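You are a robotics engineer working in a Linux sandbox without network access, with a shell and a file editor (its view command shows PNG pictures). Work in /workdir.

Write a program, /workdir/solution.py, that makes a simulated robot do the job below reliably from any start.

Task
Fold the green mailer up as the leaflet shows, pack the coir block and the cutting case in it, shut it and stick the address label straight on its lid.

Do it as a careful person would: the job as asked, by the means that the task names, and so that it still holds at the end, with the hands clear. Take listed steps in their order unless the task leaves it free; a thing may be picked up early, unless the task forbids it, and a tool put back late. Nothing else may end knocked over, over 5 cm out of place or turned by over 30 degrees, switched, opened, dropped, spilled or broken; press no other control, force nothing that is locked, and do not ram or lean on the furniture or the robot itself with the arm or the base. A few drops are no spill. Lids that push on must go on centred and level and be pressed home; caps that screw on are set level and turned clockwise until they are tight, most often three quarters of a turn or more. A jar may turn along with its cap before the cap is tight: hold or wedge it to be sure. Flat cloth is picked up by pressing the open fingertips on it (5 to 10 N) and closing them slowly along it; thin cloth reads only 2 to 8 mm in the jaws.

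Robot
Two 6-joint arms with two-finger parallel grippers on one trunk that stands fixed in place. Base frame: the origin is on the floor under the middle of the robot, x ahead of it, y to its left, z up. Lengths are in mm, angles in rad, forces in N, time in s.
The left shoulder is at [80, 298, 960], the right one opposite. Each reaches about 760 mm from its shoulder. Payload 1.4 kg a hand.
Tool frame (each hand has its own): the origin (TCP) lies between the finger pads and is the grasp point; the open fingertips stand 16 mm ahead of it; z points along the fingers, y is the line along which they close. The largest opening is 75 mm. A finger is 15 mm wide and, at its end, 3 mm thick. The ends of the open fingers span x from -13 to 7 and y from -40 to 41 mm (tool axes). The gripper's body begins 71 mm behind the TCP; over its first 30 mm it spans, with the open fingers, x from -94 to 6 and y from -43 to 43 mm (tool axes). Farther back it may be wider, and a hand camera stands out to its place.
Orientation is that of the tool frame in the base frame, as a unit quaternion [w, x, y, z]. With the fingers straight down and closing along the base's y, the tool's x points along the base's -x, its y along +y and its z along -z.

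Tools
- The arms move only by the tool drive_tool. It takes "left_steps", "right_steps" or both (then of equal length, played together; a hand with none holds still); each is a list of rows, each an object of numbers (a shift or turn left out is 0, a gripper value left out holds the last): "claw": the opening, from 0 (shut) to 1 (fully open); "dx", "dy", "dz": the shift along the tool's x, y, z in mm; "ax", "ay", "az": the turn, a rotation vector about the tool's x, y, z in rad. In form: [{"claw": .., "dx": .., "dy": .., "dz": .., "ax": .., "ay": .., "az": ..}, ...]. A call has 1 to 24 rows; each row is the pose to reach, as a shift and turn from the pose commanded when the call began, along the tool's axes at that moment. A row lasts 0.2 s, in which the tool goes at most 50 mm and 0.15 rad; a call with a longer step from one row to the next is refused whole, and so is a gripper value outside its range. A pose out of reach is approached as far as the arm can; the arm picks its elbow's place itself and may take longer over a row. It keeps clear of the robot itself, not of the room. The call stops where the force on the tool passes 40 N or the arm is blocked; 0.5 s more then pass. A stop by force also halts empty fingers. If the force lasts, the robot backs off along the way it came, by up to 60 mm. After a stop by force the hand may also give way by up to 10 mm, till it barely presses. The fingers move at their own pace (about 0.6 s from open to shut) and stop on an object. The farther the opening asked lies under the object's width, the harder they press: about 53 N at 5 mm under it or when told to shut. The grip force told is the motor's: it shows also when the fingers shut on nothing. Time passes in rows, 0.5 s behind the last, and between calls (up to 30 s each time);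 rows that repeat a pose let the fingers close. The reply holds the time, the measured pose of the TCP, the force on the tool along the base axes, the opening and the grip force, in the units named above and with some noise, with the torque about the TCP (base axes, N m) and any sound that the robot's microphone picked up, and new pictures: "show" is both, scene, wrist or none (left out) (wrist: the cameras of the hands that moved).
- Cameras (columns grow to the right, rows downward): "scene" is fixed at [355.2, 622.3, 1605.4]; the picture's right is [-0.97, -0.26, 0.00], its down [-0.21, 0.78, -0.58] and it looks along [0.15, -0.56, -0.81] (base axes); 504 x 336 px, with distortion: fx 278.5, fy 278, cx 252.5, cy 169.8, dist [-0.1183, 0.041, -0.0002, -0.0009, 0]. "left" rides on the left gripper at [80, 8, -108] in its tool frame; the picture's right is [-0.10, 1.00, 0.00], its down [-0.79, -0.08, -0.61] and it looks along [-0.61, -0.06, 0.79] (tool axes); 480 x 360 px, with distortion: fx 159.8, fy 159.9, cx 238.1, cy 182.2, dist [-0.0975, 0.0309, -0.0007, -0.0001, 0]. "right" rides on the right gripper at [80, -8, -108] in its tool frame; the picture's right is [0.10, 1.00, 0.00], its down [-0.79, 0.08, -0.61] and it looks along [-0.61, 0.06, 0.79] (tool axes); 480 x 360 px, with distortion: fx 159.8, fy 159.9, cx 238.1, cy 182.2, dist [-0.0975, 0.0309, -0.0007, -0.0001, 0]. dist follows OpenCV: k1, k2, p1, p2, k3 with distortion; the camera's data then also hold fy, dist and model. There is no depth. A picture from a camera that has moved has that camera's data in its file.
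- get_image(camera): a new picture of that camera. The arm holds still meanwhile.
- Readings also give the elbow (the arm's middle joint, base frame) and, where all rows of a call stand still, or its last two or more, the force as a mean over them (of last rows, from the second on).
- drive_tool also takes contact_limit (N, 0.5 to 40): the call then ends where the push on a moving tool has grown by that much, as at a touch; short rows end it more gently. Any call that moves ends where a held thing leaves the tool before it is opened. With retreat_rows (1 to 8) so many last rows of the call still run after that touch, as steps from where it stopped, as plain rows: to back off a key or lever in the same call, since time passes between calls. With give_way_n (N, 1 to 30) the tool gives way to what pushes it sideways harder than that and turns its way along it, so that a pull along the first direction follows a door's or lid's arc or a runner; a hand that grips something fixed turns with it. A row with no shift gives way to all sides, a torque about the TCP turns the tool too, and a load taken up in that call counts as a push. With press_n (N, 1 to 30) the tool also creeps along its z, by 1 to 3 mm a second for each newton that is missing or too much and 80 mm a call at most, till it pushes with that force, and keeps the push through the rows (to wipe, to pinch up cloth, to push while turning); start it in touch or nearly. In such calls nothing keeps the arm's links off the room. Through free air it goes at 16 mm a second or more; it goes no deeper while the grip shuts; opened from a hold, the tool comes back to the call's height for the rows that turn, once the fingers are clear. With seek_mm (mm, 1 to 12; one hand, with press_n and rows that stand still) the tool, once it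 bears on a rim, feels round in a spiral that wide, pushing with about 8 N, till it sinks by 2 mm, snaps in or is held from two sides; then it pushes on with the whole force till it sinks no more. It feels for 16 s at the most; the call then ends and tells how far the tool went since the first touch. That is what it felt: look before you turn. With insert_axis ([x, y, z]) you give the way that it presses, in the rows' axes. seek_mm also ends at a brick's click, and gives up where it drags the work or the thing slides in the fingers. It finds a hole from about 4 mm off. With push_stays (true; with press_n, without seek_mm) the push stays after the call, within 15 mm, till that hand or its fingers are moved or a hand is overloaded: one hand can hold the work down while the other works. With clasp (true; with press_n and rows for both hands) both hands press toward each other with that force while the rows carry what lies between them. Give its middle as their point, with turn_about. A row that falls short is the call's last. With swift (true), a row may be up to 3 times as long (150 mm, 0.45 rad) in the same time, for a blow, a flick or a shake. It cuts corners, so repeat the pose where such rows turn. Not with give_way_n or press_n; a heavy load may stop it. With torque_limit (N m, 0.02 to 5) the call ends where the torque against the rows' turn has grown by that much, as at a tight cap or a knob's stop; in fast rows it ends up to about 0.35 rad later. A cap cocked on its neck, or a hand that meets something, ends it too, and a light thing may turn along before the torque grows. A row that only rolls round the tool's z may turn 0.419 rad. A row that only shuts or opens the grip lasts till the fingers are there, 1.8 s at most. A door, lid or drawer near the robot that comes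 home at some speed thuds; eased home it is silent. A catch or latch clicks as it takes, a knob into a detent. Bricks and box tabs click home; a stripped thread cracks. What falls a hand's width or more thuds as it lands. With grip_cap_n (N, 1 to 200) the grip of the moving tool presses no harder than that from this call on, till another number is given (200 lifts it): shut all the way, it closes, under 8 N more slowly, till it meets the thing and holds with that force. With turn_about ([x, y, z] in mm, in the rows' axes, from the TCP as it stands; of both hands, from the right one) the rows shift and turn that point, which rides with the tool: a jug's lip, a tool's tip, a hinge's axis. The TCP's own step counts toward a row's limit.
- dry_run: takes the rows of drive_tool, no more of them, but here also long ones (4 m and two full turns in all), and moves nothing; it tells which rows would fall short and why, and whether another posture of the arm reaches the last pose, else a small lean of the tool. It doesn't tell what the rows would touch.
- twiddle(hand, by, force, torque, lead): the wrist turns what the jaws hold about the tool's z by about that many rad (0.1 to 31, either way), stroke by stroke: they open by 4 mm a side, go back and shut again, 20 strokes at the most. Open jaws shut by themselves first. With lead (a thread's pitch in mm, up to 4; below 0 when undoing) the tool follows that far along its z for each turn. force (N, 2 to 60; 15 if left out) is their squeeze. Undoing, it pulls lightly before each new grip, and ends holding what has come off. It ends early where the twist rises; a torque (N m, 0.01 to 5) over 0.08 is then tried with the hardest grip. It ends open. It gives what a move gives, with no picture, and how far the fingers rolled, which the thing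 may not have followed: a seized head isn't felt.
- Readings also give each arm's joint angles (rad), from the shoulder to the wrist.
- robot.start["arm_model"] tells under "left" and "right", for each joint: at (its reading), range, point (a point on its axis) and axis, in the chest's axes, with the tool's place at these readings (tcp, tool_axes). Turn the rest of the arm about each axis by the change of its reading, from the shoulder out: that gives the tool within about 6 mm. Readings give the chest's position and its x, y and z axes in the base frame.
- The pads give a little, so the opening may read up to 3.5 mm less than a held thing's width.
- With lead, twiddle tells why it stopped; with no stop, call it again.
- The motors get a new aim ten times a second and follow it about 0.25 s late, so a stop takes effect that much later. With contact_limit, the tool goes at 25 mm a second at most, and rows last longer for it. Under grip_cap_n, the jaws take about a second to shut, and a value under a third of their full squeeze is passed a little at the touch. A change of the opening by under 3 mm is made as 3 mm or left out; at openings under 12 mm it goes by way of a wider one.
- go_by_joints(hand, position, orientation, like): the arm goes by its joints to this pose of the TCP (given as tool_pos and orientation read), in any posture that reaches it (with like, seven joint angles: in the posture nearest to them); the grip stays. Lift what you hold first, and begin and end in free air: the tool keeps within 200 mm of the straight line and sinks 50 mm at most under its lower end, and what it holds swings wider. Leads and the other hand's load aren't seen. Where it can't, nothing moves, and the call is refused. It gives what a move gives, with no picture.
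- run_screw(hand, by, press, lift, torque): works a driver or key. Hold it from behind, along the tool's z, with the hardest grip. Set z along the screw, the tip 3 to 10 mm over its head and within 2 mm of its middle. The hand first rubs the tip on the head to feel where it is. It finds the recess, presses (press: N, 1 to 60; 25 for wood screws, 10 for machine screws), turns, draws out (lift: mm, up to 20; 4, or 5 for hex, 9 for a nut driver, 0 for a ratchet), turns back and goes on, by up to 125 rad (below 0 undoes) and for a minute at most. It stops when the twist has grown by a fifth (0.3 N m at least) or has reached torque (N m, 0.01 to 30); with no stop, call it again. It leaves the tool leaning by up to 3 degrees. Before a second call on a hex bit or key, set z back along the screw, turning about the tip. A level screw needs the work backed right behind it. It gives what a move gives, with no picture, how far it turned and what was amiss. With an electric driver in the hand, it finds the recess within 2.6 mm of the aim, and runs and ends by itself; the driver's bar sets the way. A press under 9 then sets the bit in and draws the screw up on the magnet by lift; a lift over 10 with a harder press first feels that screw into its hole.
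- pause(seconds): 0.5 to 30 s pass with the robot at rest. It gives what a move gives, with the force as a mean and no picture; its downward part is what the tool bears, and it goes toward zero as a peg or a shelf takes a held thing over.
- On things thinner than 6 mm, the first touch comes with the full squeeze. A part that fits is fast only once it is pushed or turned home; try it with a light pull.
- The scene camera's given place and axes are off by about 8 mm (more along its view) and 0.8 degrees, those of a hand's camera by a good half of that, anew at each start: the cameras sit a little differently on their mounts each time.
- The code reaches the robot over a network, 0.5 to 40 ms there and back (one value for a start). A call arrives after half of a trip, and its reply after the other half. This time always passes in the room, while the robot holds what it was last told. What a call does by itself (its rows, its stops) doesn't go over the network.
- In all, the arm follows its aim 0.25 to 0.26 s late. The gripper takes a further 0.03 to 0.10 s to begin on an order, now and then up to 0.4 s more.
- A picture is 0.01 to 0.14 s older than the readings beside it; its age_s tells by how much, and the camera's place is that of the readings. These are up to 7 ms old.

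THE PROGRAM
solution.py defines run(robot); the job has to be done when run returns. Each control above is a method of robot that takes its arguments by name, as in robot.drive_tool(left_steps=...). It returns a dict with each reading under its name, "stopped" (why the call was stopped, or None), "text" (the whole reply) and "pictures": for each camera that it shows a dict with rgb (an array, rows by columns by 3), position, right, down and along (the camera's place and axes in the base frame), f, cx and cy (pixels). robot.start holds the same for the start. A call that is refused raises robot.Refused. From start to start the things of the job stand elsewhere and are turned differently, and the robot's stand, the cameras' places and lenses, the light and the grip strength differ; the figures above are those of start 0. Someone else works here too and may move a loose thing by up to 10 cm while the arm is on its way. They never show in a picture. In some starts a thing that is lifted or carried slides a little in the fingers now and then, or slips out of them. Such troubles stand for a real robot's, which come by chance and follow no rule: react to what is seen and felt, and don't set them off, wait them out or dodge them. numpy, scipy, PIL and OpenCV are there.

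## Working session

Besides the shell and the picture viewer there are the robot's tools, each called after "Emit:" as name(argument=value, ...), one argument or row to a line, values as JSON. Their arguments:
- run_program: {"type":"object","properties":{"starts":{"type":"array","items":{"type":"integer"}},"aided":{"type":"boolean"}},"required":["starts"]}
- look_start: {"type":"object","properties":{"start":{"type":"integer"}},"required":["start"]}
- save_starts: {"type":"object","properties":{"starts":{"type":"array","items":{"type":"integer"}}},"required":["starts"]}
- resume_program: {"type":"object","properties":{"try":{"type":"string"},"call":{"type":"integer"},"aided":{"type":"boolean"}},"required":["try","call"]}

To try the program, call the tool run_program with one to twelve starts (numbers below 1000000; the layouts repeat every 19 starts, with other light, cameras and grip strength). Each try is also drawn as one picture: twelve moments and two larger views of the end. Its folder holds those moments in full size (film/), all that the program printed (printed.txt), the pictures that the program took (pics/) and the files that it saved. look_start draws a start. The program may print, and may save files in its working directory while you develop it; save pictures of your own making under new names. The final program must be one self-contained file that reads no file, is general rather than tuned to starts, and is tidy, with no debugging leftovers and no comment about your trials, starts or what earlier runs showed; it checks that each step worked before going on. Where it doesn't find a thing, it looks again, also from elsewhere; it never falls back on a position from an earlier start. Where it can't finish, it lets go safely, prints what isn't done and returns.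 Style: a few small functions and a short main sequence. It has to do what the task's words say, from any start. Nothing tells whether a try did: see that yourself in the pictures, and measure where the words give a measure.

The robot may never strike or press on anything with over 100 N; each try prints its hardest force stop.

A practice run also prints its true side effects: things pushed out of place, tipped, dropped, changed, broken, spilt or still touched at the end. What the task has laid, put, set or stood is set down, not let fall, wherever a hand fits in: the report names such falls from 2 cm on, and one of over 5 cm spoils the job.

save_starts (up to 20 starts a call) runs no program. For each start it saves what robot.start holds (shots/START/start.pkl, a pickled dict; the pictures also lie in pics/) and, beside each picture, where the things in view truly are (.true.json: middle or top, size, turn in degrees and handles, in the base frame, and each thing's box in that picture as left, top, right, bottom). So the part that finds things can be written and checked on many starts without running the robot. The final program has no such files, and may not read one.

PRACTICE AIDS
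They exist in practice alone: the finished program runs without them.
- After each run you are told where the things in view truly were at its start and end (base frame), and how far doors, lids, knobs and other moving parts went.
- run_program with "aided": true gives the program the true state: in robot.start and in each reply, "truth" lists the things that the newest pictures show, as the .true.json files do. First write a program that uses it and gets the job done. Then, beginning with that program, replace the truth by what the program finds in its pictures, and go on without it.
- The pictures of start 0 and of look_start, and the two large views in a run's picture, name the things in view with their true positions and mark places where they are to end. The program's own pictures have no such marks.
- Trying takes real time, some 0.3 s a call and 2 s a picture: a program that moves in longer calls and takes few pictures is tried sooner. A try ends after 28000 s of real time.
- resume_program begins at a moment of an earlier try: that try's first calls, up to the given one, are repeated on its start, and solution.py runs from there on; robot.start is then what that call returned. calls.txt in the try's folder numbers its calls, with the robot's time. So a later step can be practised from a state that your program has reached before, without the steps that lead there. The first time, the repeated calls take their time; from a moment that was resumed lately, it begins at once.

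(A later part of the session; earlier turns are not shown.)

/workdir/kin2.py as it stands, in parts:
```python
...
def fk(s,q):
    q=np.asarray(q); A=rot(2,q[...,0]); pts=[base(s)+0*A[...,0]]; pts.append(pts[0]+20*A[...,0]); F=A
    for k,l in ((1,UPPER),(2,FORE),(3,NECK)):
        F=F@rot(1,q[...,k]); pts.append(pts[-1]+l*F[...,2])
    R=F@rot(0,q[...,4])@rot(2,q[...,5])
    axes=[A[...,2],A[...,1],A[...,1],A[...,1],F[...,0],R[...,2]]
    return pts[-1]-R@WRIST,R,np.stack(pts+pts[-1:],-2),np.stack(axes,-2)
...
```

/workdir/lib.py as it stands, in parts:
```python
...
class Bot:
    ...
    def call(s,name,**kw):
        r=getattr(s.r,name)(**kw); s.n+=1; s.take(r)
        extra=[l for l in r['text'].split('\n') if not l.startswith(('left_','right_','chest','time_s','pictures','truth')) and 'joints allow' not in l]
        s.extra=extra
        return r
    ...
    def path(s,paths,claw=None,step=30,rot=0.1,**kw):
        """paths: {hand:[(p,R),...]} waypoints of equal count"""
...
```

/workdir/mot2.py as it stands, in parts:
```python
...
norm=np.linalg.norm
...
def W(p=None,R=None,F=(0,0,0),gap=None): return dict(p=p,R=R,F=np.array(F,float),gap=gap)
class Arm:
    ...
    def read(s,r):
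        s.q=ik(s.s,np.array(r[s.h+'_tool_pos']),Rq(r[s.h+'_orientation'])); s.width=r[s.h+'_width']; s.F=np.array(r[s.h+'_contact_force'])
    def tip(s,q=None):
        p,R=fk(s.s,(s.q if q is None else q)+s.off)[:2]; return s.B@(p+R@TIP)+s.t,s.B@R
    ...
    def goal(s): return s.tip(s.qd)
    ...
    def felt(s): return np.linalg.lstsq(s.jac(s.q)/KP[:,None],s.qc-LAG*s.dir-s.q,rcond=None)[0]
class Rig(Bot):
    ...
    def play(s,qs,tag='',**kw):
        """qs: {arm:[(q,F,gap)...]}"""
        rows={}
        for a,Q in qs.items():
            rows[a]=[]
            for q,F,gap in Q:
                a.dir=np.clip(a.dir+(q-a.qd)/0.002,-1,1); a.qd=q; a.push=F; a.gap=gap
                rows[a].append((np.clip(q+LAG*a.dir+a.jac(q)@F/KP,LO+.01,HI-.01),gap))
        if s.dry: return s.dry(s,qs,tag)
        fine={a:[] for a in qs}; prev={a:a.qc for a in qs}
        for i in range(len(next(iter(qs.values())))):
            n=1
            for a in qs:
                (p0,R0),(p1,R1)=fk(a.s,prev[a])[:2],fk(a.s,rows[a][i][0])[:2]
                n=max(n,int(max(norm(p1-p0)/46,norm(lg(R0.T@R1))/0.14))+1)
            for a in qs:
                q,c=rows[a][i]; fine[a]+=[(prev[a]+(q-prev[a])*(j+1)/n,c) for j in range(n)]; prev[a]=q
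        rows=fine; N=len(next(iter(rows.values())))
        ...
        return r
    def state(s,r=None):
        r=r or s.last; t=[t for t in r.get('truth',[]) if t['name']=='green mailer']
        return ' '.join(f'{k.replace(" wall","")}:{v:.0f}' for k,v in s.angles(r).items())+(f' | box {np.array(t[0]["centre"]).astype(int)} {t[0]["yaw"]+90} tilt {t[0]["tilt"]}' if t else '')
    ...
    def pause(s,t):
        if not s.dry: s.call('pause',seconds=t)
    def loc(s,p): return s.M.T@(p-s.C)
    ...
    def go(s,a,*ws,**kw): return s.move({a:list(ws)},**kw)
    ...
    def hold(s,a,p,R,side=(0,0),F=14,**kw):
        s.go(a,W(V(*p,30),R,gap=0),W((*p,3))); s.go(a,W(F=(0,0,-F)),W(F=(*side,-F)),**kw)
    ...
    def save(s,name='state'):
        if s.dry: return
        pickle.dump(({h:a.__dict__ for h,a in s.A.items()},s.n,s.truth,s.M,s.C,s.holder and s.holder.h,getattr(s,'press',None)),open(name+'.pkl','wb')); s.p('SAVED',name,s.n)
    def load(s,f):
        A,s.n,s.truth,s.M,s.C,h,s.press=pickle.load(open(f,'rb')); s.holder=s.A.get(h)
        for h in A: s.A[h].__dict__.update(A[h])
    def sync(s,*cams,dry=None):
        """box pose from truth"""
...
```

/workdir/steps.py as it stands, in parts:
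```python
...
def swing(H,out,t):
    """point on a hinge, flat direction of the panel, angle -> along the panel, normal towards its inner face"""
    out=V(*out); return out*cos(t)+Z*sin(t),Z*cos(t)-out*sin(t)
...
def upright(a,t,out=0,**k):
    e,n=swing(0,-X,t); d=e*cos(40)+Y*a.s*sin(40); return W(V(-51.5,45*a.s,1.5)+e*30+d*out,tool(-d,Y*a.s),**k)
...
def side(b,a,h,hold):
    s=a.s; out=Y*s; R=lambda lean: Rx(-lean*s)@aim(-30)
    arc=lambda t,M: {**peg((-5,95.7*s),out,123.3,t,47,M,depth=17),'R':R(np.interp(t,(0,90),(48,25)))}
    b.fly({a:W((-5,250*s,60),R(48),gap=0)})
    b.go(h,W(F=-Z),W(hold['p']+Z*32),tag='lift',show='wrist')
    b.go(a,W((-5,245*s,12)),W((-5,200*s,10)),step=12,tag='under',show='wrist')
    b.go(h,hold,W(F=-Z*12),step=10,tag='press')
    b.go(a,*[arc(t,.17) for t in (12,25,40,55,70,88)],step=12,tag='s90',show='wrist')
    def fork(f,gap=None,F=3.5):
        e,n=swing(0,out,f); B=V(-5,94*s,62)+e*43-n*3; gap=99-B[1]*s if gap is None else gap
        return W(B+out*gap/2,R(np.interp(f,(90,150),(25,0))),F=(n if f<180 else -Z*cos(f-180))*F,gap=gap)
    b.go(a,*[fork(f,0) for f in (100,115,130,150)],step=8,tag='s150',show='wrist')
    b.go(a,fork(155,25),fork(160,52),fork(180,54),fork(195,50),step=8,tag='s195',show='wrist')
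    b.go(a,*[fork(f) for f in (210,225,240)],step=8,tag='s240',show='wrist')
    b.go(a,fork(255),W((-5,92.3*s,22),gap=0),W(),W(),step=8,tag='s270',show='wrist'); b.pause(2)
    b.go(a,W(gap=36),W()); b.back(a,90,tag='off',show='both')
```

Emit:
resume_program(
  try="036_start0",
  call=80,
  aided=true,
)

```text
start 0: the program crashed; ended at 215 s after 24 calls; force stops 0; side effects: swap box front is still touched; swap box left side is still touched; swap box left inner is still touched; picture: runs/038_start0/film.png
truly, at the start (base frame, mm): green mailer middle [463.0, 121.0, 736.0], turned -82.0 degrees; coir block middle [461.0, 426.0, 743.0], turned -86.0 degrees; green mailer inside top [467.0, 121.0, 738.0], turned -82.0 degrees; cutting case middle [566.0, 416.0, 743.0], turned 76.0 degrees; address label middle [530.0, -239.0, 810.0], turned -115.0 degrees; green mailer right front ear middle [399.0, -3.0, 736.0], turned to -0.0 degrees (shut 90.0, open 0.0); green mailer front wall middle [383.0, 110.0, 736.0], turned to 0.0 degrees (shut 90.0, open 0.0); green mailer right outer wall middle [480.0, -3.0, 736.0], turned to -0.0 degrees (shut 90.0, open 0.0); green mailer left front ear middle [369.0, 224.0, 736.0], turned to -0.0 degrees (shut 90.0, open 0.0); green mailer right wall top middle [484.0, -36.0, 736.0], turned to -0.0 degrees (shut 90.0, open 0.0); green mailer right inner wall middle [488.0, -68.0, 736.0], turned to -0.0 degrees (shut 90.0, open 0.0); green mailer left wall top middle [442.0, 278.0, 736.0], turned to -0.0 degrees (shut 90.0, open 0.0); green mailer left inner wall middle [438.0, 310.0, 736.0], turned to -0.0 degrees (shut 90.0, open 0.0); green mailer left outer wall middle [446.0, 245.0, 736.0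], turned to -0.0 degrees (shut 90.0, open 0.0); green mailer right back ear middle [557.0, 18.0, 736.0], turned to 0.0 degrees (shut 90.0, open 0.0); green mailer left back ear middle [527.0, 245.0, 736.0], turned to 0.0 degrees (shut 90.0, open 0.0)
truly, at the end (base frame, mm): green mailer middle [432.0, 71.0, 737.0], turned -91.0 degrees; coir block middle [461.0, 426.0, 743.0], turned -86.0 degrees; green mailer inside top [436.0, 71.0, 738.0], turned -91.0 degrees; cutting case middle [566.0, 416.0, 743.0], turned 76.0 degrees; address label middle [530.0, -239.0, 810.0], turned -115.0 degrees; green mailer left inner wall middle [433.0, 147.0, 775.0], turned to 96.4 degrees (shut 90.0, open 0.0); green mailer left outer wall middle [433.0, 167.0, 766.0], turned to 88.6 degrees (shut 90.0, open 0.0); green mailer left front ear middle [401.0, 164.0, 767.0], turned to 89.2 degrees (shut 90.0, open 0.0); green mailer left wall top middle [433.0, 165.0, 798.0], turned to 53.1 degrees (shut 90.0, open 0.0); green mailer left back ear middle [472.0, 163.0, 770.0], turned to 88.9 degrees (shut 90.0, open 0.0); green mailer front wall middle [376.0, 72.0, 766.0], turned to 82.8 degrees (shut 90.0, open 0.0); green mailer right front ear middle [371.0, -43.0, 764.0], turned to -8.1 degrees (shut 90.0, open 0.0); green mailer right outer wall middle [429.0, -55.0, 737.0], turned to 0.7 degrees (shut 90.0, open 0.0); green mailer back wall middle [493.0, 69.0, 765.0], turned to 71.4 degrees (shut 90.0, open 0.0); green mailer left lid wing middle [519.0, 175.0, 840.0], turned to 1.3 degrees (shut 90.0, open 0.0); green mailer right wall top middle [429.0, -88.0, 737.0], turned to 0.0 degrees (shut 90.0, open 0.0)
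truly, parts that move: green mailer right front ear turns from 90 (shut) to 0 (open) degrees: -0 at the start, -8.1 to -0 on the way, -8.1 at the end; green mailer front wall turns from 90 (shut) to 0 (open) degrees: 0 at the start, 0 to 89.6 on the way, 82.8 at the end; green mailer right outer wall turns from 90 (shut) to 0 (open) degrees: -0 at the start, -0 to 0.9 on the way, 0.7 at the end; green mailer left front ear turns from 90 (shut) to 0 (open) degrees: -0 at the start, -8.1 to 149.1 on the way, 89.2 at the end; green mailer right wall top turns from 90 (shut) to 0 (open) degrees: -0 at the start, -0 to -0 on the way, 0 at the end; green mailer right inner wall turns from 90 (shut) to 0 (open) degrees: -0 at the start, -0 to -0 on the way, -0 at the end; green mailer left wall top turns from 90 (shut) to 0 (open) degrees: -0 at the start, -0.3 to 64.5 on the way, 53.1 at the end; green mailer left inner wall turns from 90 (shut) to 0 (open) degrees: -0 at the start, -0.6 to 96.4 on the way, 96.4 at the end
Traceback (most recent call last):
  File "solution.py", line 10, in run
    side(b,b.L,b.R,upright(b.R,82))
    ~~~~^^^^^^^^^^^^^^^^^^^^^^^^^^^
  File "/workdir/steps.py", line 91, in side
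    b.go(a,*[fork(f) for f in (210,225,240)],step=8,tag='s240',show='wrist')
    ~~~~^^^^^^^^^^^^^^^^^^^^^^^^^^^^^^^^^^^^^^^^^^^^^^^^^^^^^^^^^^^^^^^^^^^^
  File "/workdir/mot2.py", line 98, in go
    def go(s,a,*ws,**kw): return s.move({a:list(ws)},**kw)
                                 ~~~~~~^^^^^^^^^^^^^^^^^^^
  File "/workdir/mot2.py", line 97, in move
    return s.play(qs,**kw)
           ~~~~~~^^^^^^^^^
  File "/workdir/mot2.py", line 70, in play
    if r['stopped']: raise RuntimeError(r['stopped'])
                     ^^^^^^^^^^^^^^^^^^^^^^^^^^^^^^^^
RuntimeError: stopped in row 6 (left hand): the held thing left the tool; the commanded pose is now the measured one
```

```bash
cd /workdir && ./ll && ./sheet.py last left 4 0.7
```

```text
/workdir/runs/038_start0
81 press r [-56 -45 31] d [-2 0 -3] f [-0. -0.7 -8.6] w 2
83 ear l [71 129 12] d [0 0 -2] f [-0.5 0.4 0.7] w 0
 front:82 Rfront ear:-8 back:77 | box [431 82 737] 0.0 tilt 0
84 e50 l [29 121 21] d [4 0 0] f [-2. 0.1 0.8] w 0
 Lback ear:48 front:87 Rfront ear:-8 Lfront ear:-8 back:78 | box [431 82 741] 0.0 tilt 5
85 e90 l [17 97 23] d [-1 -1 -1] f [-0.4 -0.2 0.3] w 0
 Lback ear:95 front:82 Rfront ear:-8 Lfront ear:-8 back:78 | box [431 82 737] 0.0 tilt 0
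86 etop l [30 64 20] d [0 1 1] f [1.1 -1.1 -0.9] w 0
 Lback ear:143 front:82 Rfront ear:-8 back:71 Lfront ear:-8 | box [431 82 736] 0.0 tilt 0
88 eoff l [25 138 92] d [-1 1 0] f [0.9 -1. -0.5] w 0
 front:82 Rfront ear:-8 Lback ear:82 Lfront ear:-8 back:71 | box [431 82 737] 0.0 tilt 0
90 ear l [-71 129 13] d [-2 -1 -2] f [-1.1 1.6 1.5] w 0
 Lfront ear:-8 front:82 Rfront ear:-8 Lback ear:82 back:71 | box [431 82 737] 0.0 tilt 0
91 e50 l [-28 121 19] d [-3 -1 -1] f [1.1 -0.7 0. ] w 0
 Lfront ear:49 front:82 Rfront ear:-8 Lback ear:82 back:71 | box [432 82 737] 0.0 tilt 0
92 e90 l [-16 97 21] d [-2 -1 -1] f [-0.1 -0.7 0.4] w 0
 Lfront ear:95 front:82 Lback ear:82 Rfront ear:-8 back:71 | box [432 82 737] 0.0 tilt 0
93 etop l [-28 64 19] d [-3 0 0] f [-0.7 -0.7 -0.1] w 0
 Lfront ear:149 front:82 Rfront ear:-8 Lback ear:82 back:71 | box [432 82 737] 0.0 tilt 0
95 eoff l [-23 138 90] d [-1 0 0] f [0.3 -0.5 -0.2] w 0
 front:82 Rfront ear:-8 Lfront ear:86 Lback ear:82 back:71 | box [432 82 737] 0.0 tilt 0
96 pic left front:82 Rfront ear:-8 Lfront ear:86 Lback ear:82 back:71 | box [432 82 737] 0.0 tilt 0
sync [431.8 81.6 735. ] 0.0
SAVED s7 96
98 lift r [-56 -45 63] d [-3 -2 -5] f [-0.3 -0.6 1.6] w 2
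 front:68 Rfront ear:-8 back:71 Lfront ear:86 | box [427 78 751] 0.0 tilt 14
99 under l [-5 200 10] d [5 9 -2] f [-0.8 -1.9 0.2] w 0
 front:71 Rfront ear:-8 Louter:3 back:71 Lfront ear:86 Lback ear:82 | box [430 70 750] -1.0 tilt 12
100 press r [-56 -45 31] d [-5 -10 -5] f [0.6 2.2 -13.8] w 2
101 s90 l [-5 103 108] d [1 -5 3] f [-0.4 -0.6 -0.4] w 0
 Linner:7 front:83 Rfront ear:-8 Lwall top:8 Louter:78 Lfront ear:87 Lback ear:85 back:71 | box [431 70 737] -1.0 tilt 0
102 s150 l [-5 58 86] d [-2 1 -1] f [0.2 -1.7 -2.8] w 0
 Linner:13 Lwall top:37 front:83 Rfront ear:-8 Lfront ear:102 Louter:92 Lback ear:96 | box [431 70 736] -1.0 tilt 0
103 s195 l [-5 77 54] d [-3 -2 -2] f [0.2 0.5 -3. ] w 49
 Lwall top:64 Linner:54 Lfront ear:89 Louter:88 front:83 Rfront ear:-8 Lback ear:91 back:71 | box [431 71 736] -1.0 tilt 0
104 s240 l [-5 84 26] d [1 -12 7] f [2.4 1. -6. ] w 29 stopped in row 6 (left hand): the held thing left the tool; the commanded pose is now the measured one
 Linner:96 Louter:89 Lfront ear:89 Lwall top:53 Lback ear:89 front:83 Rfront ear:-8 back:71 | box [432 71 737] -1.0 tilt 0
/workdir/runs/038_start0 16
```

View /workdir/tmp/c.png

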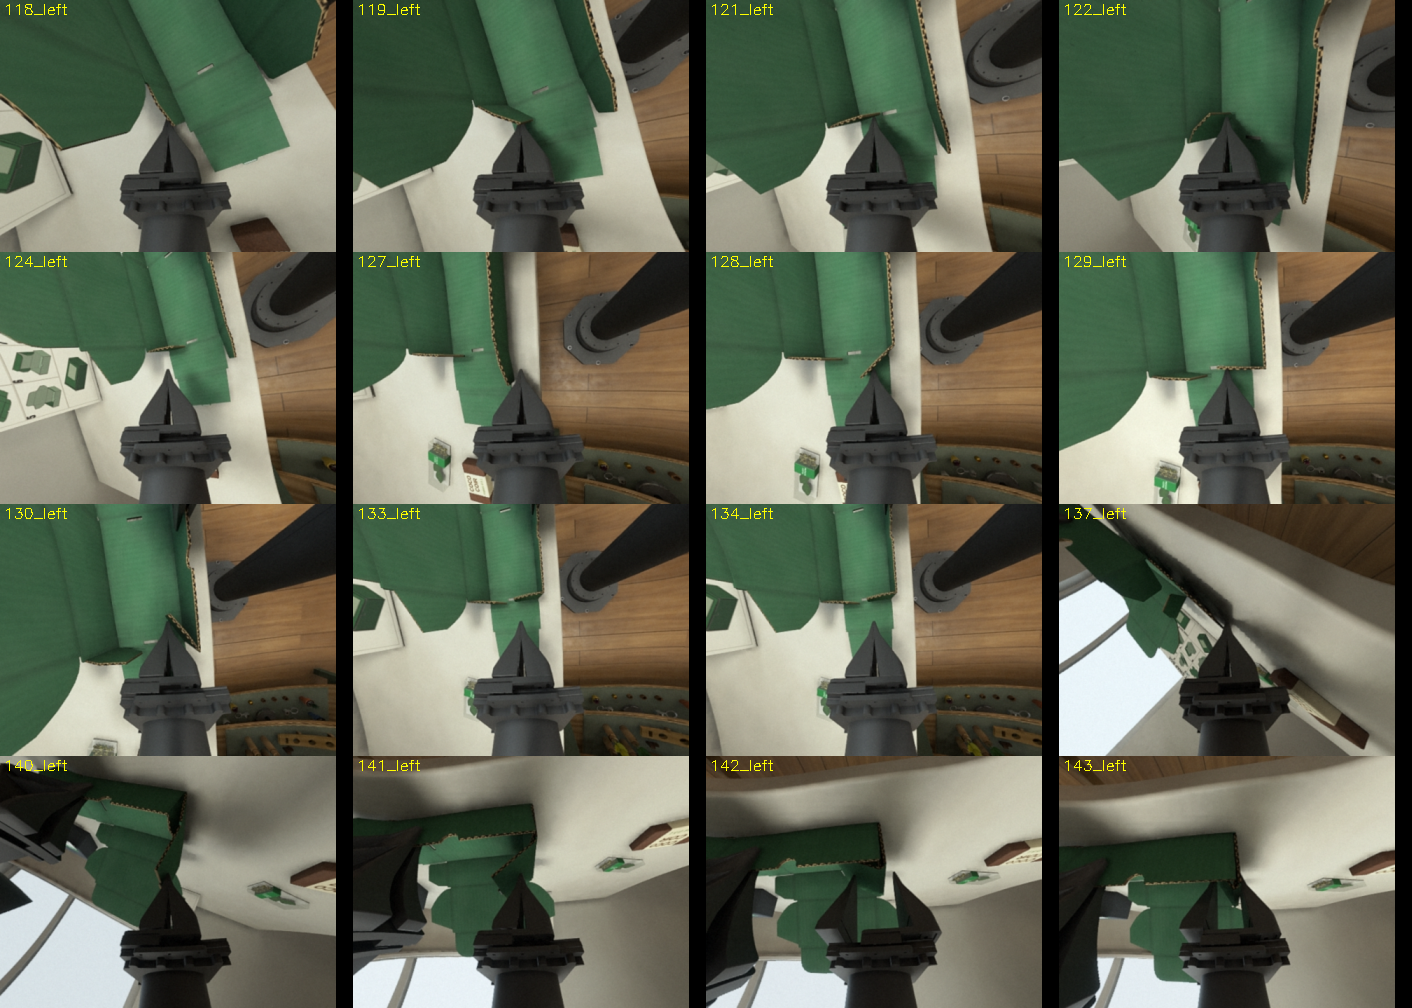

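```bash
cd /workdir && python3 - <<'E'
s=open('mot2.py').read()
a=s.index("        fine={a:[] for a in qs}"); z=s.index("    def state(s")
s=s[:a]+'''        while True:
            fine={a:[] for a in qs}; prev={a:a.qc for a in qs}
            for i in range(len(next(iter(rows.values())))):
                n=1
                for a in qs:
                    (p0,R0),(p1,R1)=fk(a.s,prev[a])[:2],fk(a.s,rows[a][i][0])[:2]
                    n=max(n,int(max(norm(p1-p0)/46,norm(lg(R0.T@R1))/0.14))+1)
                for a in qs:
                    q,c=rows[a][i]; fine[a]+=[(prev[a]+(q-prev[a])*(j+1)/n,c) for j in range(n)]; prev[a]=q
            rows=fine; N=len(next(iter(rows.values()))); k=dict(kw); done=24
            if N>24: k.pop('show',None)
            for a in qs:
                p0,R0=fk(a.s,a.qc)[:2]; k[a.h+'_steps']=[]
                for qc,gap in rows[a][:24]:
                    p,R=fk(a.s,qc)[:2]; a.qc=qc
                    k[a.h+'_steps'].append(dict(zip(('dx','dy','dz','ax','ay','az','claw'),map(float,np.r_[R0.T@(p-p0),lg(R0.T@R),gap/75]))))
            r=s.call('drive_tool',**k)
            if r['stopped'] or N<=24:
                for a in qs:
                    p,R=a.tip(); g=a.goal
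                    if tag or r['stopped'] or s.extra: s.p(s.n,tag,a.h[0],s.loc(g[0]).round().astype(int),'d',(s.M.T@(p-g[0])).round().astype(int),'f',s.M.T@a.felt(),'w',round(a.width,1),*[e[:150] for e in s.extra])
                if 'show' in k: s.p('   ',s.state())
            if r['stopped']:
                if 'held thing left' not in r['stopped']: raise RuntimeError(r['stopped'])
                done=min(int(r['stopped'].split()[3]),N-1)
                for a in qs: a.qc=a.q
            if 'out of reach' in r['text']: raise RuntimeError('reach')
            if done>=N: return r
            rows={a:Q[done:] for a,Q in rows.items()}
'''+s[z:]
open('mot2.py','w').write(s)
s=open('steps.py').read()
s=s.replace("""    b.go(h,W(F=-Z),W(hold['p']+Z*32),tag='lift',show='wrist')
    b.go(a,W((-5,245*s,12)),W((-5,200*s,10)),step=12,tag='under',show='wrist')
    b.go(h,hold,W(F=-Z*12),step=10,tag='press')
""","""    b.go(h,W(F=-Z),W(hold['p']+Z*38,Rx(6*s)@hold['R']),tag='lift',show='wrist')
    b.go(a,W((-5,245*s,12)),W((-5,200*s,10)),step=12,tag='under',show='wrist')
    b.go(h,hold,W(F=-Z*12),step=10,tag='press'); b.C=b.C+(h.tip()[0]-h.goal[0])*(1,1,0)
""")
open('steps.py','w').write(s)
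E
cat > solution.py <<'E'
import sys
sys.path.insert(0,'/workdir')
from steps import *
def run(robot):
    b=Rig(robot); b.load('/workdir/runs/038_start0/s7.pkl')
    side(b,b.L,b.R,upright(b.R,82)); b.sync('left'); b.save('s8')
E
```

```text
(no output)
```

Emit:
resume_program(
  try="038_start0",
  call=96,
  aided=true,
)

```text
start 0: the program ran to its end; ended at 222 s after 13 calls; force stops 0; side effects: swap box front is still touched; picture: runs/039_start0/film.png
truly, at the start (base frame, mm): green mailer middle [463.0, 121.0, 736.0], turned -82.0 degrees; coir block middle [461.0, 426.0, 743.0], turned -86.0 degrees; green mailer inside top [467.0, 121.0, 738.0], turned -82.0 degrees; cutting case middle [566.0, 416.0, 743.0], turned 76.0 degrees; address label middle [530.0, -239.0, 810.0], turned -115.0 degrees; green mailer right front ear middle [399.0, -3.0, 736.0], turned to -0.0 degrees (shut 90.0, open 0.0); green mailer front wall middle [383.0, 110.0, 736.0], turned to 0.0 degrees (shut 90.0, open 0.0); green mailer right outer wall middle [480.0, -3.0, 736.0], turned to -0.0 degrees (shut 90.0, open 0.0); green mailer left front ear middle [369.0, 224.0, 736.0], turned to -0.0 degrees (shut 90.0, open 0.0); green mailer right wall top middle [484.0, -36.0, 736.0], turned to -0.0 degrees (shut 90.0, open 0.0); green mailer right inner wall middle [488.0, -68.0, 736.0], turned to -0.0 degrees (shut 90.0, open 0.0); green mailer left wall top middle [442.0, 278.0, 736.0], turned to -0.0 degrees (shut 90.0, open 0.0); green mailer left inner wall middle [438.0, 310.0, 736.0], turned to -0.0 degrees (shut 90.0, open 0.0); green mailer left outer wall middle [446.0, 245.0, 736.0], turned to -0.0 degrees (shut 90.0, open 0.0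); green mailer right back ear middle [557.0, 18.0, 736.0], turned to 0.0 degrees (shut 90.0, open 0.0); green mailer left back ear middle [527.0, 245.0, 736.0], turned to 0.0 degrees (shut 90.0, open 0.0)
truly, at the end (base frame, mm): green mailer middle [442.0, 75.0, 737.0], turned -92.0 degrees; coir block middle [461.0, 426.0, 743.0], turned -86.0 degrees; green mailer inside top [446.0, 75.0, 738.0], turned -92.0 degrees; cutting case middle [566.0, 416.0, 743.0], turned 76.0 degrees; address label middle [530.0, -239.0, 810.0], turned -115.0 degrees; green mailer front wall middle [386.0, 77.0, 765.0], turned to 80.8 degrees (shut 90.0, open 0.0); green mailer right front ear middle [379.0, -37.0, 764.0], turned to -8.1 degrees (shut 90.0, open 0.0); green mailer left inner wall middle [447.0, 199.0, 818.0], turned to 9.8 degrees (shut 90.0, open 0.0); green mailer left front ear middle [412.0, 170.0, 768.0], turned to 86.1 degrees (shut 90.0, open 0.0); green mailer right outer wall middle [438.0, -50.0, 737.0], turned to 0.6 degrees (shut 90.0, open 0.0); green mailer left wall top middle [447.0, 207.0, 787.0], turned to 42.0 degrees (shut 90.0, open 0.0); green mailer left outer wall middle [447.0, 189.0, 760.0], turned to 52.4 degrees (shut 90.0, open 0.0); green mailer right wall top middle [437.0, -83.0, 737.0], turned to 0.7 degrees (shut 90.0, open 0.0); green mailer back wall middle [503.0, 73.0, 765.0], turned to 71.8 degrees (shut 90.0, open 0.0); green mailer right back ear middle [499.0, -42.0, 763.0], turned to -1.1 degrees (shut 90.0, open 0.0); green mailer left back ear middle [485.0, 169.0, 770.0], turned to 82.1 degrees (shut 90.0, open 0.0)
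truly, parts that move: green mailer right front ear turns from 90 (shut) to 0 (open) degrees: -0 at the start, -8.1 to -0 on the way, -8.1 at the end; green mailer front wall turns from 90 (shut) to 0 (open) degrees: 0 at the start, 0 to 89.6 on the way, 80.8 at the end; green mailer right outer wall turns from 90 (shut) to 0 (open) degrees: -0 at the start, -0 to 1.9 on the way, 0.6 at the end; green mailer left front ear turns from 90 (shut) to 0 (open) degrees: -0 at the start, -8.1 to 149.1 on the way, 86.1 at the end; green mailer right wall top turns from 90 (shut) to 0 (open) degrees: -0 at the start, -0 to 0.7 on the way, 0.7 at the end; green mailer right inner wall turns from 90 (shut) to 0 (open) degrees: -0 at the start, -0 to 0.3 on the way, 0.3 at the end; green mailer left wall top turns from 90 (shut) to 0 (open) degrees: -0 at the start, -0.3 to 76.8 on the way, 42 at the end; green mailer left inner wall turns from 90 (shut) to 0 (open) degrees: -0 at the start, -0.6 to 24.3 on the way, 9.8 at the end
```

```bash
cd /workdir && ./ll && ./sheet.py last left,scene 4 0.7
```

```text
/workdir/runs/039_start0
98 lift r [-56 -45 69] d [-2 -2 -4] f [-0.4 -0.9 1.6] w 2.3
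 front:69 Rfront ear:-8 back:71 Lfront ear:86 | box [427 83 763] 0.0 tilt 14
99 under l [-5 200 10] d [-1 -1 0] f [-0.5 0.2 0.2] w 0.0
 front:69 Rfront ear:-8 Lback ear:82 Lfront ear:86 back:71 | box [427 83 763] 0.0 tilt 15
100 press r [-56 -45 31] d [-6 -3 -5] f [0.4 0.3 -11.6] w 2.3
101 s90 l [-5 103 108] d [-2 -4 2] f [-0.3 -0.6 -0. ] w 0.0
 Linner:6 front:83 Rfront ear:-8 Lwall top:7 Lfront ear:88 Louter:84 Lback ear:87 back:71 | box [431 78 736] 0.0 tilt 0
102 s150 l [-5 58 86] d [-2 -5 -1] f [-0.1 -0.8 -2.2] w 0.0
 Linner:14 Lwall top:52 front:83 Rfront ear:-8 Lfront ear:96 Louter:91 Lback ear:96 back:71 | box [431 78 736] 0.0 tilt 0
103 s195 l [-5 77 54] d [-4 -2 10] f [5.2 -1.3 -13.1] w 49.8
 Linner:24 Lwall top:74 Lfront ear:88 front:83 Louter:84 Rfront ear:-8 Lback ear:88 back:71 | box [431 78 736] 0.0 tilt 0
104 s240 l [-5 84 26] d [-5 -5 32] f [15.8 -5. -31.7] w 29.7
 Lwall top:72 Linner:24 Lfront ear:89 Louter:90 front:82 Rfront ear:-8 Lback ear:100 back:72 | box [431 78 736] 0.0 tilt 0
105 s270 l [-5 92 22] d [15 -12 42] f [15.9 -4.6 -29.8] w 0.0
 Lwall top:73 Linner:14 Lfront ear:124 Louter:94 front:81 Rfront ear:-8 Lback ear:116 back:73 | box [442 74 736] -3.0 tilt 0
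108 off l [-50 92 100] d [-2 -1 1] f [0.8 -0.4 -1.6] w 36.0
 front:81 Rfront ear:-8 Linner:10 Lfront ear:86 Lwall top:42 Louter:52 back:72 Lback ear:82 | box [442 75 737] -2.0 tilt 0
109 pic left front:81 Rfront ear:-8 Linner:10 Lfront ear:86 Lwall top:42 Louter:52 back:72 Lback ear:82 | box [442 75 737] -2.0 tilt 0
sync [442.4 75. 735. ] -2.3
SAVED s8 109
/workdir/runs/039_start0 10
```

```bash
cd /workdir && python3 - <<'E'
s=open('steps.py').read()
s=s.replace("gap=99-B[1]*s if gap is None else gap","gap=np.interp(f,(195,230,255),(118,106,100))-B[1]*s if gap is None else gap")
s=s.replace("fork(155,25),fork(160,52),fork(180,54),fork(195,50)","fork(155,30),fork(160),fork(180),fork(195)")
open('steps.py','w').write(s)
E
```

```text
(no output)
```

Emit:
resume_program(
  try="038_start0",
  call=96,
  aided=true,
)

```text
start 0: the program ran to its end; ended at 222 s after 13 calls; force stops 0; side effects: swap box front is still touched; picture: runs/040_start0/film.png
truly, at the start (base frame, mm): green mailer middle [463.0, 121.0, 736.0], turned -82.0 degrees; coir block middle [461.0, 426.0, 743.0], turned -86.0 degrees; green mailer inside top [467.0, 121.0, 738.0], turned -82.0 degrees; cutting case middle [566.0, 416.0, 743.0], turned 76.0 degrees; address label middle [530.0, -239.0, 810.0], turned -115.0 degrees; green mailer right front ear middle [399.0, -3.0, 736.0], turned to -0.0 degrees (shut 90.0, open 0.0); green mailer front wall middle [383.0, 110.0, 736.0], turned to 0.0 degrees (shut 90.0, open 0.0); green mailer right outer wall middle [480.0, -3.0, 736.0], turned to -0.0 degrees (shut 90.0, open 0.0); green mailer left front ear middle [369.0, 224.0, 736.0], turned to -0.0 degrees (shut 90.0, open 0.0); green mailer right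 wall top middle [484.0, -36.0, 736.0], turned to -0.0 degrees (shut 90.0, open 0.0); green mailer right inner wall middle [488.0, -68.0, 736.0], turned to -0.0 degrees (shut 90.0, open 0.0); green mailer left wall top middle [442.0, 278.0, 736.0], turned to -0.0 degrees (shut 90.0, open 0.0); green mailer left inner wall middle [438.0, 310.0, 736.0], turned to -0.0 degrees (shut 90.0, open 0.0); green mailer left outer wall middle [446.0, 245.0, 736.0], turned to -0.0 degrees (shut 90.0, open 0.0); green mailer right back ear middle [557.0, 18.0, 736.0], turned to 0.0 degrees (shut 90.0, open 0.0); green mailer left back ear middle [527.0, 245.0, 736.0], turned to 0.0 degrees (shut 90.0, open 0.0)
truly, at the end (base frame, mm): green mailer middle [431.0, 79.0, 736.0], turned -90.0 degrees; coir block middle [461.0, 426.0, 743.0], turned -86.0 degrees; green mailer inside top [435.0, 79.0, 738.0], turned -90.0 degrees; cutting case middle [566.0, 416.0, 743.0], turned 76.0 degrees; address label middle [530.0, -239.0, 810.0], turned -115.0 degrees; green mailer front wall middle [376.0, 79.0, 765.0], turned to 82.6 degrees (shut 90.0, open 0.0); green mailer right front ear middle [372.0, -35.0, 764.0], turned to -8.1 degrees (shut 90.0, open 0.0); green mailer left inner wall middle [432.0, 186.0, 800.0], turned to 69.2 degrees (shut 90.0, open 0.0); green mailer left front ear middle [399.0, 173.0, 767.0], turned to 86.1 degrees (shut 90.0, open 0.0); green mailer right outer wall middle [431.0, -47.0, 737.0], turned to 0.8 degrees (shut 90.0, open 0.0); green mailer left wall top middle [432.0, 212.0, 786.0], turned to 36.4 degrees (shut 90.0, open 0.0); green mailer left outer wall middle [432.0, 193.0, 760.0], turned to 50.7 degrees (shut 90.0, open 0.0); green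 mailer right wall top middle [430.0, -79.0, 737.0], turned to 0.8 degrees (shut 90.0, open 0.0); green mailer left back ear middle [471.0, 174.0, 770.0], turned to 82.1 degrees (shut 90.0, open 0.0); green mailer back wall middle [492.0, 78.0, 765.0], turned to 72.1 degrees (shut 90.0, open 0.0); green mailer right back ear middle [491.0, -36.0, 763.0], turned to -1.1 degrees (shut 90.0, open 0.0)
truly, parts that move: green mailer right front ear turns from 90 (shut) to 0 (open) degrees: -0 at the start, -8.1 to -0 on the way, -8.1 at the end; green mailer front wall turns from 90 (shut) to 0 (open) degrees: 0 at the start, 0 to 82.6 on the way, 82.6 at the end; green mailer right outer wall turns from 90 (shut) to 0 (open) degrees: -0 at the start, -0 to 2 on the way, 0.8 at the end; green mailer left front ear turns from 90 (shut) to 0 (open) degrees: -0 at the start, -0 to 96 on the way, 86.1 at the end; green mailer right wall top turns from 90 (shut) to 0 (open) degrees: -0 at the start, -0 to 0.8 on the way, 0.8 at the end; green mailer right inner wall turns from 90 (shut) to 0 (open) degrees: -0 at the start, -0 to 0.5 on the way, 0.5 at the end; green mailer left wall top turns from 90 (shut) to 0 (open) degrees: -0 at the start, -0.3 to 61.8 on the way, 36.4 at the end; green mailer left inner wall turns from 90 (shut) to 0 (open) degrees: -0 at the start, -0.6 to 124 on the way, 69.2 at the end
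```

```bash
cd /workdir && ./ll | tail -n +7 && ./sheet.py last left,scene 4 0.7
```

```text
101 s90 l [-5 103 108] d [-1 -4 2] f [-0.3 -0.8 -0. ] w 0.0
 Linner:6 front:83 Rfront ear:-8 Lwall top:7 Lfront ear:88 Louter:84 Lback ear:87 back:71 | box [431 79 736] 0.0 tilt 0
102 s150 l [-5 58 86] d [-2 -5 -2] f [0.1 -0.7 -2.1] w 0.0
 Linner:14 Lwall top:53 front:83 Rfront ear:-8 Lfront ear:96 Louter:91 Lback ear:97 back:71 | box [431 79 736] 0.0 tilt 0
103 s195 l [-5 85 54] d [-5 -4 -4] f [-0.1 1.2 -1.8] w 67.3
 Linner:53 Lwall top:62 Lfront ear:88 Louter:85 front:83 Rfront ear:-8 Lback ear:88 back:71 | box [431 79 736] 0.0 tilt 0
104 s240 l [-5 87 26] d [-3 -4 0] f [0.7 1. -2.5] w 33.7
 Lfront ear:89 Linner:94 Louter:89 Lwall top:55 front:83 Rfront ear:-8 Lback ear:89 back:72 | box [431 79 736] 0.0 tilt 0
105 s270 l [-5 92 22] d [-2 0 4] f [2.3 -0.4 -4.5] w 8.2
 Lfront ear:90 Linner:124 Louter:90 Lwall top:55 front:83 Rfront ear:-8 Lback ear:90 back:72 | box [431 79 737] 0.0 tilt 0
108 off l [-50 92 100] d [-2 1 -1] f [-0.2 0. 0.1] w 35.6
 front:83 Rfront ear:-8 Linner:69 Lfront ear:86 Lwall top:36 Louter:51 Lback ear:82 back:72 | box [431 79 737] 0.0 tilt 0
109 pic left front:83 Rfront ear:-8 Linner:69 Lfront ear:86 Lwall top:36 Louter:51 Lback ear:82 back:72 | box [431 79 736] 0.0 tilt 0
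sync [431.4 79. 735. ] -0.6
SAVED s8 109
/workdir/runs/040_start0 10
```

```bash
cd /workdir && python3 - <<'E'
s=open('steps.py').read()
s=s.replace("""    b.go(a,fork(155,30),fork(160),fork(180),fork(195),step=8,tag='s195',show='wrist')
""","""    def crest(f,r,F):
        e,n=swing(0,out,f); return W(V(-5,95.7*s,62)+e*r-n*3,R(0),F=(n-Z)*F/2)
    b.go(a,crest(155,35,3),crest(165,22,5),crest(180,21,8),step=6,tag='c180',show='wrist')
    b.go(a,crest(195,21,9),crest(210,21,10),step=6,tag='c210',show='wrist'); b.pause(3)
    b.go(a,crest(200,30,5),fork(195,0),fork(195),step=8,tag='s195',show='wrist')
""")
open('steps.py','w').write(s)
E
```

```text
(no output)
```

Emit:
resume_program(
  try="038_start0",
  call=96,
  aided=true,
)

```text
start 0: the program ran to its end; ended at 228 s after 16 calls; force stops 0; side effects: swap box front is still touched; picture: runs/041_start0/film.png
truly, at the start (base frame, mm): green mailer middle [463.0, 121.0, 736.0], turned -82.0 degrees; coir block middle [461.0, 426.0, 743.0], turned -86.0 degrees; green mailer inside top [467.0, 121.0, 738.0], turned -82.0 degrees; cutting case middle [566.0, 416.0, 743.0], turned 76.0 degrees; address label middle [530.0, -239.0, 810.0], turned -115.0 degrees; green mailer right front ear middle [399.0, -3.0, 736.0], turned to -0.0 degrees (shut 90.0, open 0.0); green mailer front wall middle [383.0, 110.0, 736.0], turned to 0.0 degrees (shut 90.0, open 0.0); green mailer right outer wall middle [480.0, -3.0, 736.0], turned to -0.0 degrees (shut 90.0, open 0.0); green mailer left front ear middle [369.0, 224.0, 736.0], turned to -0.0 degrees (shut 90.0, open 0.0); green mailer right wall top middle [484.0, -36.0, 736.0], turned to -0.0 degrees (shut 90.0, open 0.0); green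 mailer right inner wall middle [488.0, -68.0, 736.0], turned to -0.0 degrees (shut 90.0, open 0.0); green mailer left wall top middle [442.0, 278.0, 736.0], turned to -0.0 degrees (shut 90.0, open 0.0); green mailer left inner wall middle [438.0, 310.0, 736.0], turned to -0.0 degrees (shut 90.0, open 0.0); green mailer left outer wall middle [446.0, 245.0, 736.0], turned to -0.0 degrees (shut 90.0, open 0.0); green mailer right back ear middle [557.0, 18.0, 736.0], turned to 0.0 degrees (shut 90.0, open 0.0); green mailer left back ear middle [527.0, 245.0, 736.0], turned to 0.0 degrees (shut 90.0, open 0.0)
truly, at the end (base frame, mm): green mailer middle [428.0, 88.0, 737.0], turned -88.0 degrees; coir block middle [461.0, 426.0, 743.0], turned -86.0 degrees; green mailer inside top [432.0, 88.0, 738.0], turned -88.0 degrees; cutting case middle [566.0, 416.0, 743.0], turned 76.0 degrees; address label middle [530.0, -239.0, 810.0], turned -115.0 degrees; green mailer front wall middle [372.0, 86.0, 765.0], turned to 81.8 degrees (shut 90.0, open 0.0); green mailer right front ear middle [373.0, -29.0, 764.0], turned to -8.1 degrees (shut 90.0, open 0.0); green mailer left inner wall middle [424.0, 196.0, 802.0], turned to 63.4 degrees (shut 90.0, open 0.0); green mailer left front ear middle [391.0, 181.0, 768.0], turned to 86.1 degrees (shut 90.0, open 0.0); green mailer left wall top middle [423.0, 222.0, 785.0], turned to 38.1 degrees (shut 90.0, open 0.0); green mailer right outer wall middle [432.0, -37.0, 737.0], turned to 0.7 degrees (shut 90.0, open 0.0); green mailer left outer wall middle [424.0, 203.0, 759.0], turned to 50.3 degrees (shut 90.0, open 0.0); green mailer right wall top middle [434.0, -70.0, 737.0], turned to 0.7 degrees (shut 90.0, open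 0.0); green mailer left back ear middle [464.0, 185.0, 770.0], turned to 82.1 degrees (shut 90.0, open 0.0); green mailer back wall middle [489.0, 90.0, 765.0], turned to 71.8 degrees (shut 90.0, open 0.0); green mailer right back ear middle [493.0, -25.0, 763.0], turned to -1.1 degrees (shut 90.0, open 0.0)
truly, parts that move: green mailer right front ear turns from 90 (shut) to 0 (open) degrees: -0 at the start, -8.1 to -0 on the way, -8.1 at the end; green mailer front wall turns from 90 (shut) to 0 (open) degrees: 0 at the start, 0 to 82.8 on the way, 81.8 at the end; green mailer right outer wall turns from 90 (shut) to 0 (open) degrees: -0 at the start, -0 to 1.8 on the way, 0.7 at the end; green mailer left front ear turns from 90 (shut) to 0 (open) degrees: -0 at the start, -0 to 95.9 on the way, 86.1 at the end; green mailer right wall top turns from 90 (shut) to 0 (open) degrees: -0 at the start, -0 to 0.7 on the way, 0.7 at the end; green mailer right inner wall turns from 90 (shut) to 0 (open) degrees: -0 at the start, -0 to 0.2 on the way, 0.2 at the end; green mailer left wall top turns from 90 (shut) to 0 (open) degrees: -0 at the start, -0.3 to 62.9 on the way, 38.1 at the end; green mailer left inner wall turns from 90 (shut) to 0 (open) degrees: -0 at the start, -0.6 to 108.9 on the way, 63.4 at the end
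```

```bash
cd /workdir && ./ll | tail -n +9 && ./sheet.py last left,scene 4 0.7
```

```text
102 s150 l [-5 58 86] d [-2 -5 -2] f [-0.2 -0.9 -1.9] w 0.0
 Linner:14 Lwall top:52 front:83 Rfront ear:-8 Lfront ear:96 Louter:91 Lback ear:96 back:71 | box [431 79 736] 0.0 tilt 0
103 c180 l [-5 75 65] d [-2 -9 -3] f [-1.3 2. -5. ] w 0.0
 Linner:45 Lwall top:63 Lfront ear:88 front:83 Rfront ear:-8 Louter:80 Lback ear:86 back:71 | box [431 79 736] 0.0 tilt 0
104 c210 l [-5 76 54] d [-3 -6 -6] f [-1.5 4.2 -5.3] w 0.0
 Linner:102 Lwall top:27 Lfront ear:89 Louter:86 front:83 Rfront ear:-8 Lback ear:88 back:71 | box [431 79 736] 0.0 tilt 0
106 s195 l [-5 85 54] d [-11 -35 -3] f [0.8 6.7 -0.4] w 66.0
 Linner:105 Lwall top:47 Lfront ear:89 front:82 Rfront ear:-8 Louter:89 Lback ear:89 back:72 | box [430 83 737] 0.0 tilt 0
107 s240 l [-5 87 26] d [0 -27 7] f [1.8 4.1 -4.2] w 33.3
 Linner:109 Lfront ear:89 Lwall top:46 Louter:89 front:82 Rfront ear:-8 Lback ear:89 back:72 | box [430 83 736] 0.0 tilt 0
108 s270 l [-5 92 22] d [3 -19 6] f [1.1 2.8 -2.1] w 0.0
 Linner:108 Lfront ear:89 Louter:89 Lwall top:46 front:82 Rfront ear:-8 Lback ear:89 back:72 | box [430 83 736] 0.0 tilt 0
111 off l [-50 92 100] d [-1 1 0] f [0.1 0.3 -0.3] w 35.6
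 front:82 Rfront ear:-8 Linner:63 Lfront ear:86 Lwall top:38 Louter:50 Lback ear:82 back:72 | box [428 88 737] 2.0 tilt 0
112 pic left front:82 Rfront ear:-8 Linner:63 Lfront ear:86 Lwall top:38 Louter:50 Lback ear:82 back:72 | box [428 88 737] 2.0 tilt 0
sync [427.8 88. 735. ] 2.3
SAVED s8 112
/workdir/runs/041_start0 12
```

```bash
cd /workdir
./ll 035; cat runs/035_start0/solution.py; ls runs/033_start0 runs/035_start0; ./ll 014 | head -40
```

```text
/workdir/runs/035_start0
55 hold r [8 -50 3] d [-1 2 -4] f [0.8 0.1 -13. ] w 0
56 pic left Router:1 front:83 back:18 Rfront ear:-8 Louter:1 Lfront ear:-8 | box [430 64 736] 64.0 tilt 0
sync [430. 63.8 735. ] 63.9
58 grasp l [222 50 60] d [-1 -1 1] f [-1.1 5.5 -2.9] w 40
 tuck flap:1 Router:1 front:83 back:18 Llid wing:1 Rfront ear:-8 | box [430 64 736] 64.0 tilt 0
59 shut l [222 50 60] d [-3 1 -2] f [-0.5 3.6 -1.7] w 2
60 b96 l [33 50 181] d [7 -1 0] f [-3. 2.7 1.1] w 2
 tuck flap:4 back:85 Router:1 front:83 Llid wing:1 Rfront ear:-8 lid:8 | box [429 60 737] 66.0 tilt 0
64 b148 l [-98 50 102] d [-6 -3 -3] f [0.6 1.1 -4.4] w 2
 tuck flap:-6 Llid wing:1 lid:14 Lfront ear:-8 front:83 Lback ear:-2 back:137 Lwall top:-1 Linner:-1 | box [432 59 737] 65.0 tilt 0
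66 b89 l [55 50 181] d [0 -1 1] f [-0.4 0.3 -1.1] w 2
67 carry l [55 50 181] d [1 -1 1] f [-0.3 0.9 0.3] w 2
68 carry l [55 50 181] d [1 -1 0] f [-0.3 0.5 0.2] w 2
69 carry l [55 50 181] d [-2 0 0] f [-0.2 0.3 0. ] w 2
70 off l [55 91 210] d [-1 -1 -1] f [0. 0.5 0.4] w 40
 Llid wing:1 lid:1 Lback ear:-1 back:79 Lfront ear:-8 Louter:1 front:83 | box [426 151 736] 6.0 tilt 0
72 pic left Llid wing:1 Linner:-1 Lback ear:-1 Lfront ear:-8 Louter:1 lid:1 back:79 | box [426 151 736] 6.0 tilt 0
73 pic right Llid wing:1 Linner:-1 Lback ear:-1 Lfront ear:-8 Louter:1 lid:1 back:79 | box [426 151 736] 6.0 tilt 0
sync [426.5 151.1 735. ] 6.3
SAVED s5 73
import sys
sys.path.insert(0,'/workdir')
from steps import *
def run(robot):
    b=Rig(robot); b.load('/workdir/runs/033_start0/s4.pkl')
    back(b,19); b.sync('left','right'); b.save('s5')
    b.ang=dict(front=90,back=85); b.skip=()
    hold=pinch(b,b.R,83 if b.dry else b.truth['front wall']['now']); b.go(b.R,W(F=-Z*12),tag='press'); b.sync('left','right'); b.save('s6')
    b.skip=('Lbear',); ear(b,b.L,1); b.sync('left'); b.ang['Lbear']=100; b.skip=('Lfear',); ear(b,b.L,-1); b.sync('left'); b.save('s7')
    b.ang['Lfear']=100; b.skip=()
    if b.dry: side(b,b.L,b.R,hold)
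runs/033_start0:
calls.txt
film
film.png
log.txt
pics
printed.txt
s4.pkl
s5.pkl
solution.py

runs/035_start0:
calls.txt
film
film.png
log.txt
pics
printed.txt
s5.pkl
solution.py
/workdir/runs/014_start0
35 r goal [0. -215. 90.] d [-1.8 -1.7 -2.1] dq [-3 1 6 1 0 -5] F [5.5 -0.4 -1.5] w 0.0 
36 r goal [-0. -201.4 23.1] d [-1.7 -0.6 0.5] dq [-1 -7 13 -9 0 4] F [3.7 0.2 0.1] w 0.0 
37 r goal [-0. -132. 31.7] d [0.8 -14.1 -1.8] dq [-13 -2 1 21 35 -14] F [-8.8 -5.9 1.7] w 0.0 {'Rinner wall': 101.6, 'Rwall top': 21.4, 'Router wall': 3.6}
38 r goal [-0. -198.6 27.8] d [-3.1 -1.2 -2.3] dq [-2 1 5 6 -2 -5] F [-2.7 1.4 2. ] w 0.0 {'Rinner wall': 51.0, 'Rwall top': 9.3, 'Router wall': 0.9}
39 r goal [-0. -132. 31.7] d [1.1 -11. -1.5] dq [-10 2 -8 25 27 -8] F [-0.1 -3.1 0.3] w 0.0 {'Rinner wall': 109.4, 'Rwall top': 18.8, 'Router wall': 2.6}
41 pic right {'Rinner wall': 109.9, 'Rwall top': 18.8, 'Router wall': 2.6}
42 r goal [-0. -198.6 27.8] d [-2.9 -0.3 -4.1] dq [0 4 11 -11 1 -3] F [2.8 0.1 0.3] w 0.0 {'Rinner wall': 63.6, 'Rwall top': 9.3, 'Router wall': 1.0}
43 r goal [-0. -132. 31.7] d [-1. -8.6 -1.2] dq [-8 -6 10 9 18 -9] F [-8.7 -6.3 2. ] w 0.0 {'Rinner wall': 114.4, 'Rwall top': 16.6, 'Router wall': 0.9}
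45 pic right {'Rinner wall': 115.8, 'Rwall top': 16.6, 'Router wall': 1.3}
46 r goal [-0. -198.6 27.8] d [-1.6 -0.1 -2. ] dq [0 3 4 -2 -2 -4] F [3.3 -0.2 -0.4] w 0.0 {'Rinner wall': 68.6, 'Rwall top': 9.3, 'Router wall': 1.0}
48 pic right {'Rinner wall': 68.6, 'Rwall top': 9.3, 'Router wall': 1.0}
49 r goal [-0. -120.3 -5.3] d [-0.9 -6.5 11.3] dq [-5 -31 6 34 17 -1] F [-5.7 -3.4 8.4] w 0.0 {'Rinner wall': 154.1, 'Rwall top': 25.8}
50 r goal [-0. -198.6 27.8] d [-0.3 -0.7 -1.3] dq [0 -2 10 -14 6 0] F [-1.2 -0.6 2. ] w 0.0 {'Rinner wall': 81.7, 'Rwall top': 10.3}
51 r goal [-0. -120.3 -5.3] d [0.7 -3. 11.5] dq [-3 -25 -5 33 9 0] F [-3.6 -2.8 8.6] w 0.0 {'Rinner wall': 154.1, 'Rwall top': 25.9}
53 pic right {'Rinner wall': 154.1, 'Rwall top': 25.9}
54 r goal [-0. -198.6 27.8] d [-2.2 -0.4 -2.8] dq [-1 3 9 -9 -1 0] F [0.3 0.9 2.3] w 0.0 {'Rinner wall': 92.4, 'Rwall top': 12.5}
55 r goal [-0. -120.3 -5.3] d [0. -2.3 11.7] dq [-1 -28 1 28 8 0] F [-0.2 -1.3 6.8] w 0.0 {'Rinner wall': 154.0, 'Rwall top': 26.0}
57 pic right {'Rinner wall': 154.0, 'Rwall top': 26.0}
58 r goal [-0. -198.6 27.8] d [-0.6 -1. -1.8] dq [-2 2 6 -8 0 0] F [-0.5 0.2 1. ] w 0.0 {'Rinner wall': 92.5, 'Rwall top': 12.6}
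59 r goal [0. -134.7 34.2] d [-2.3 0.9 -2.9] dq [3 4 5 -3 -1 2] F [8.2 4.8 -2. ] w 0.0 {'Rinner wall': 92.5, 'Rwall top': 12.6}
60 r goal [-0. -176.1 41.5] d [-2.1 4.6 -2.6] dq [5 10 -8 6 -13 6] F [-0.3 -0.4 -1.3] w 0.0 {'Rinner wall': 62.9, 'Rwall top': 8.5}
61 r goal [0. -134.7 34.2] d [-1. -0.8 -0.9] dq [-2 -1 6 -2 -2 3] F [-5.9 -3.3 0.3] w 0.0 {'Rinner wall': 74.3, 'Rwall top': 8.8}
62 r goal [-0. -191.4 31.7] d [0.1 4.2 -1.5] dq [3 3 3 -12 -13 2] F [4. 3.3 -0.2] w 0.0 {'Rinner wall': 39.6, 'Rwall top': 4.6}
63 r goal [0. -134.7 34.2] d [-1.6 -2.1 -0. ] dq [-2 -4 6 4 -1 -2] F [-4.4 -2.5 -0.2] w 0.0 {'Rinner wall': 68.4, 'Rwall top': 8.8}
64 r goal [-0. -201.2 16.4] d [0.1 7.2 4.2] dq [8 -7 -4 2 -15 7] F [1.1 2. 2.4] w 0.0 {'Rinner wall': 22.3, 'Rwall top': 4.1}
65 r goal [0. -134.7 34.2] d [-1.1 0.5 -0.1] dq [3 -2 4 0 4 5] F [-6.9 -5. 0.3] w 0.0 {'Rinner wall': 51.2, 'Rwall top': 8.8}
66 r goal [0. -203.7 2. ] d [0.1 4. 1.8] dq [3 -3 -2 0 -12 4] F [-0.5 1.2 3.3] w 0.0 {'Rinner wall': -4.1, 'Rwall top': 3.7}
67 r goal [0. -134.7 34.2] d [-1.2 -0.9 0.7] dq [0 -3 1 6 1 2] F [-6. -2.8 0.1] w 0.0 {'Rwall top': 8.6, 'Rinner wall': 23.9}
SAVED state 67
```

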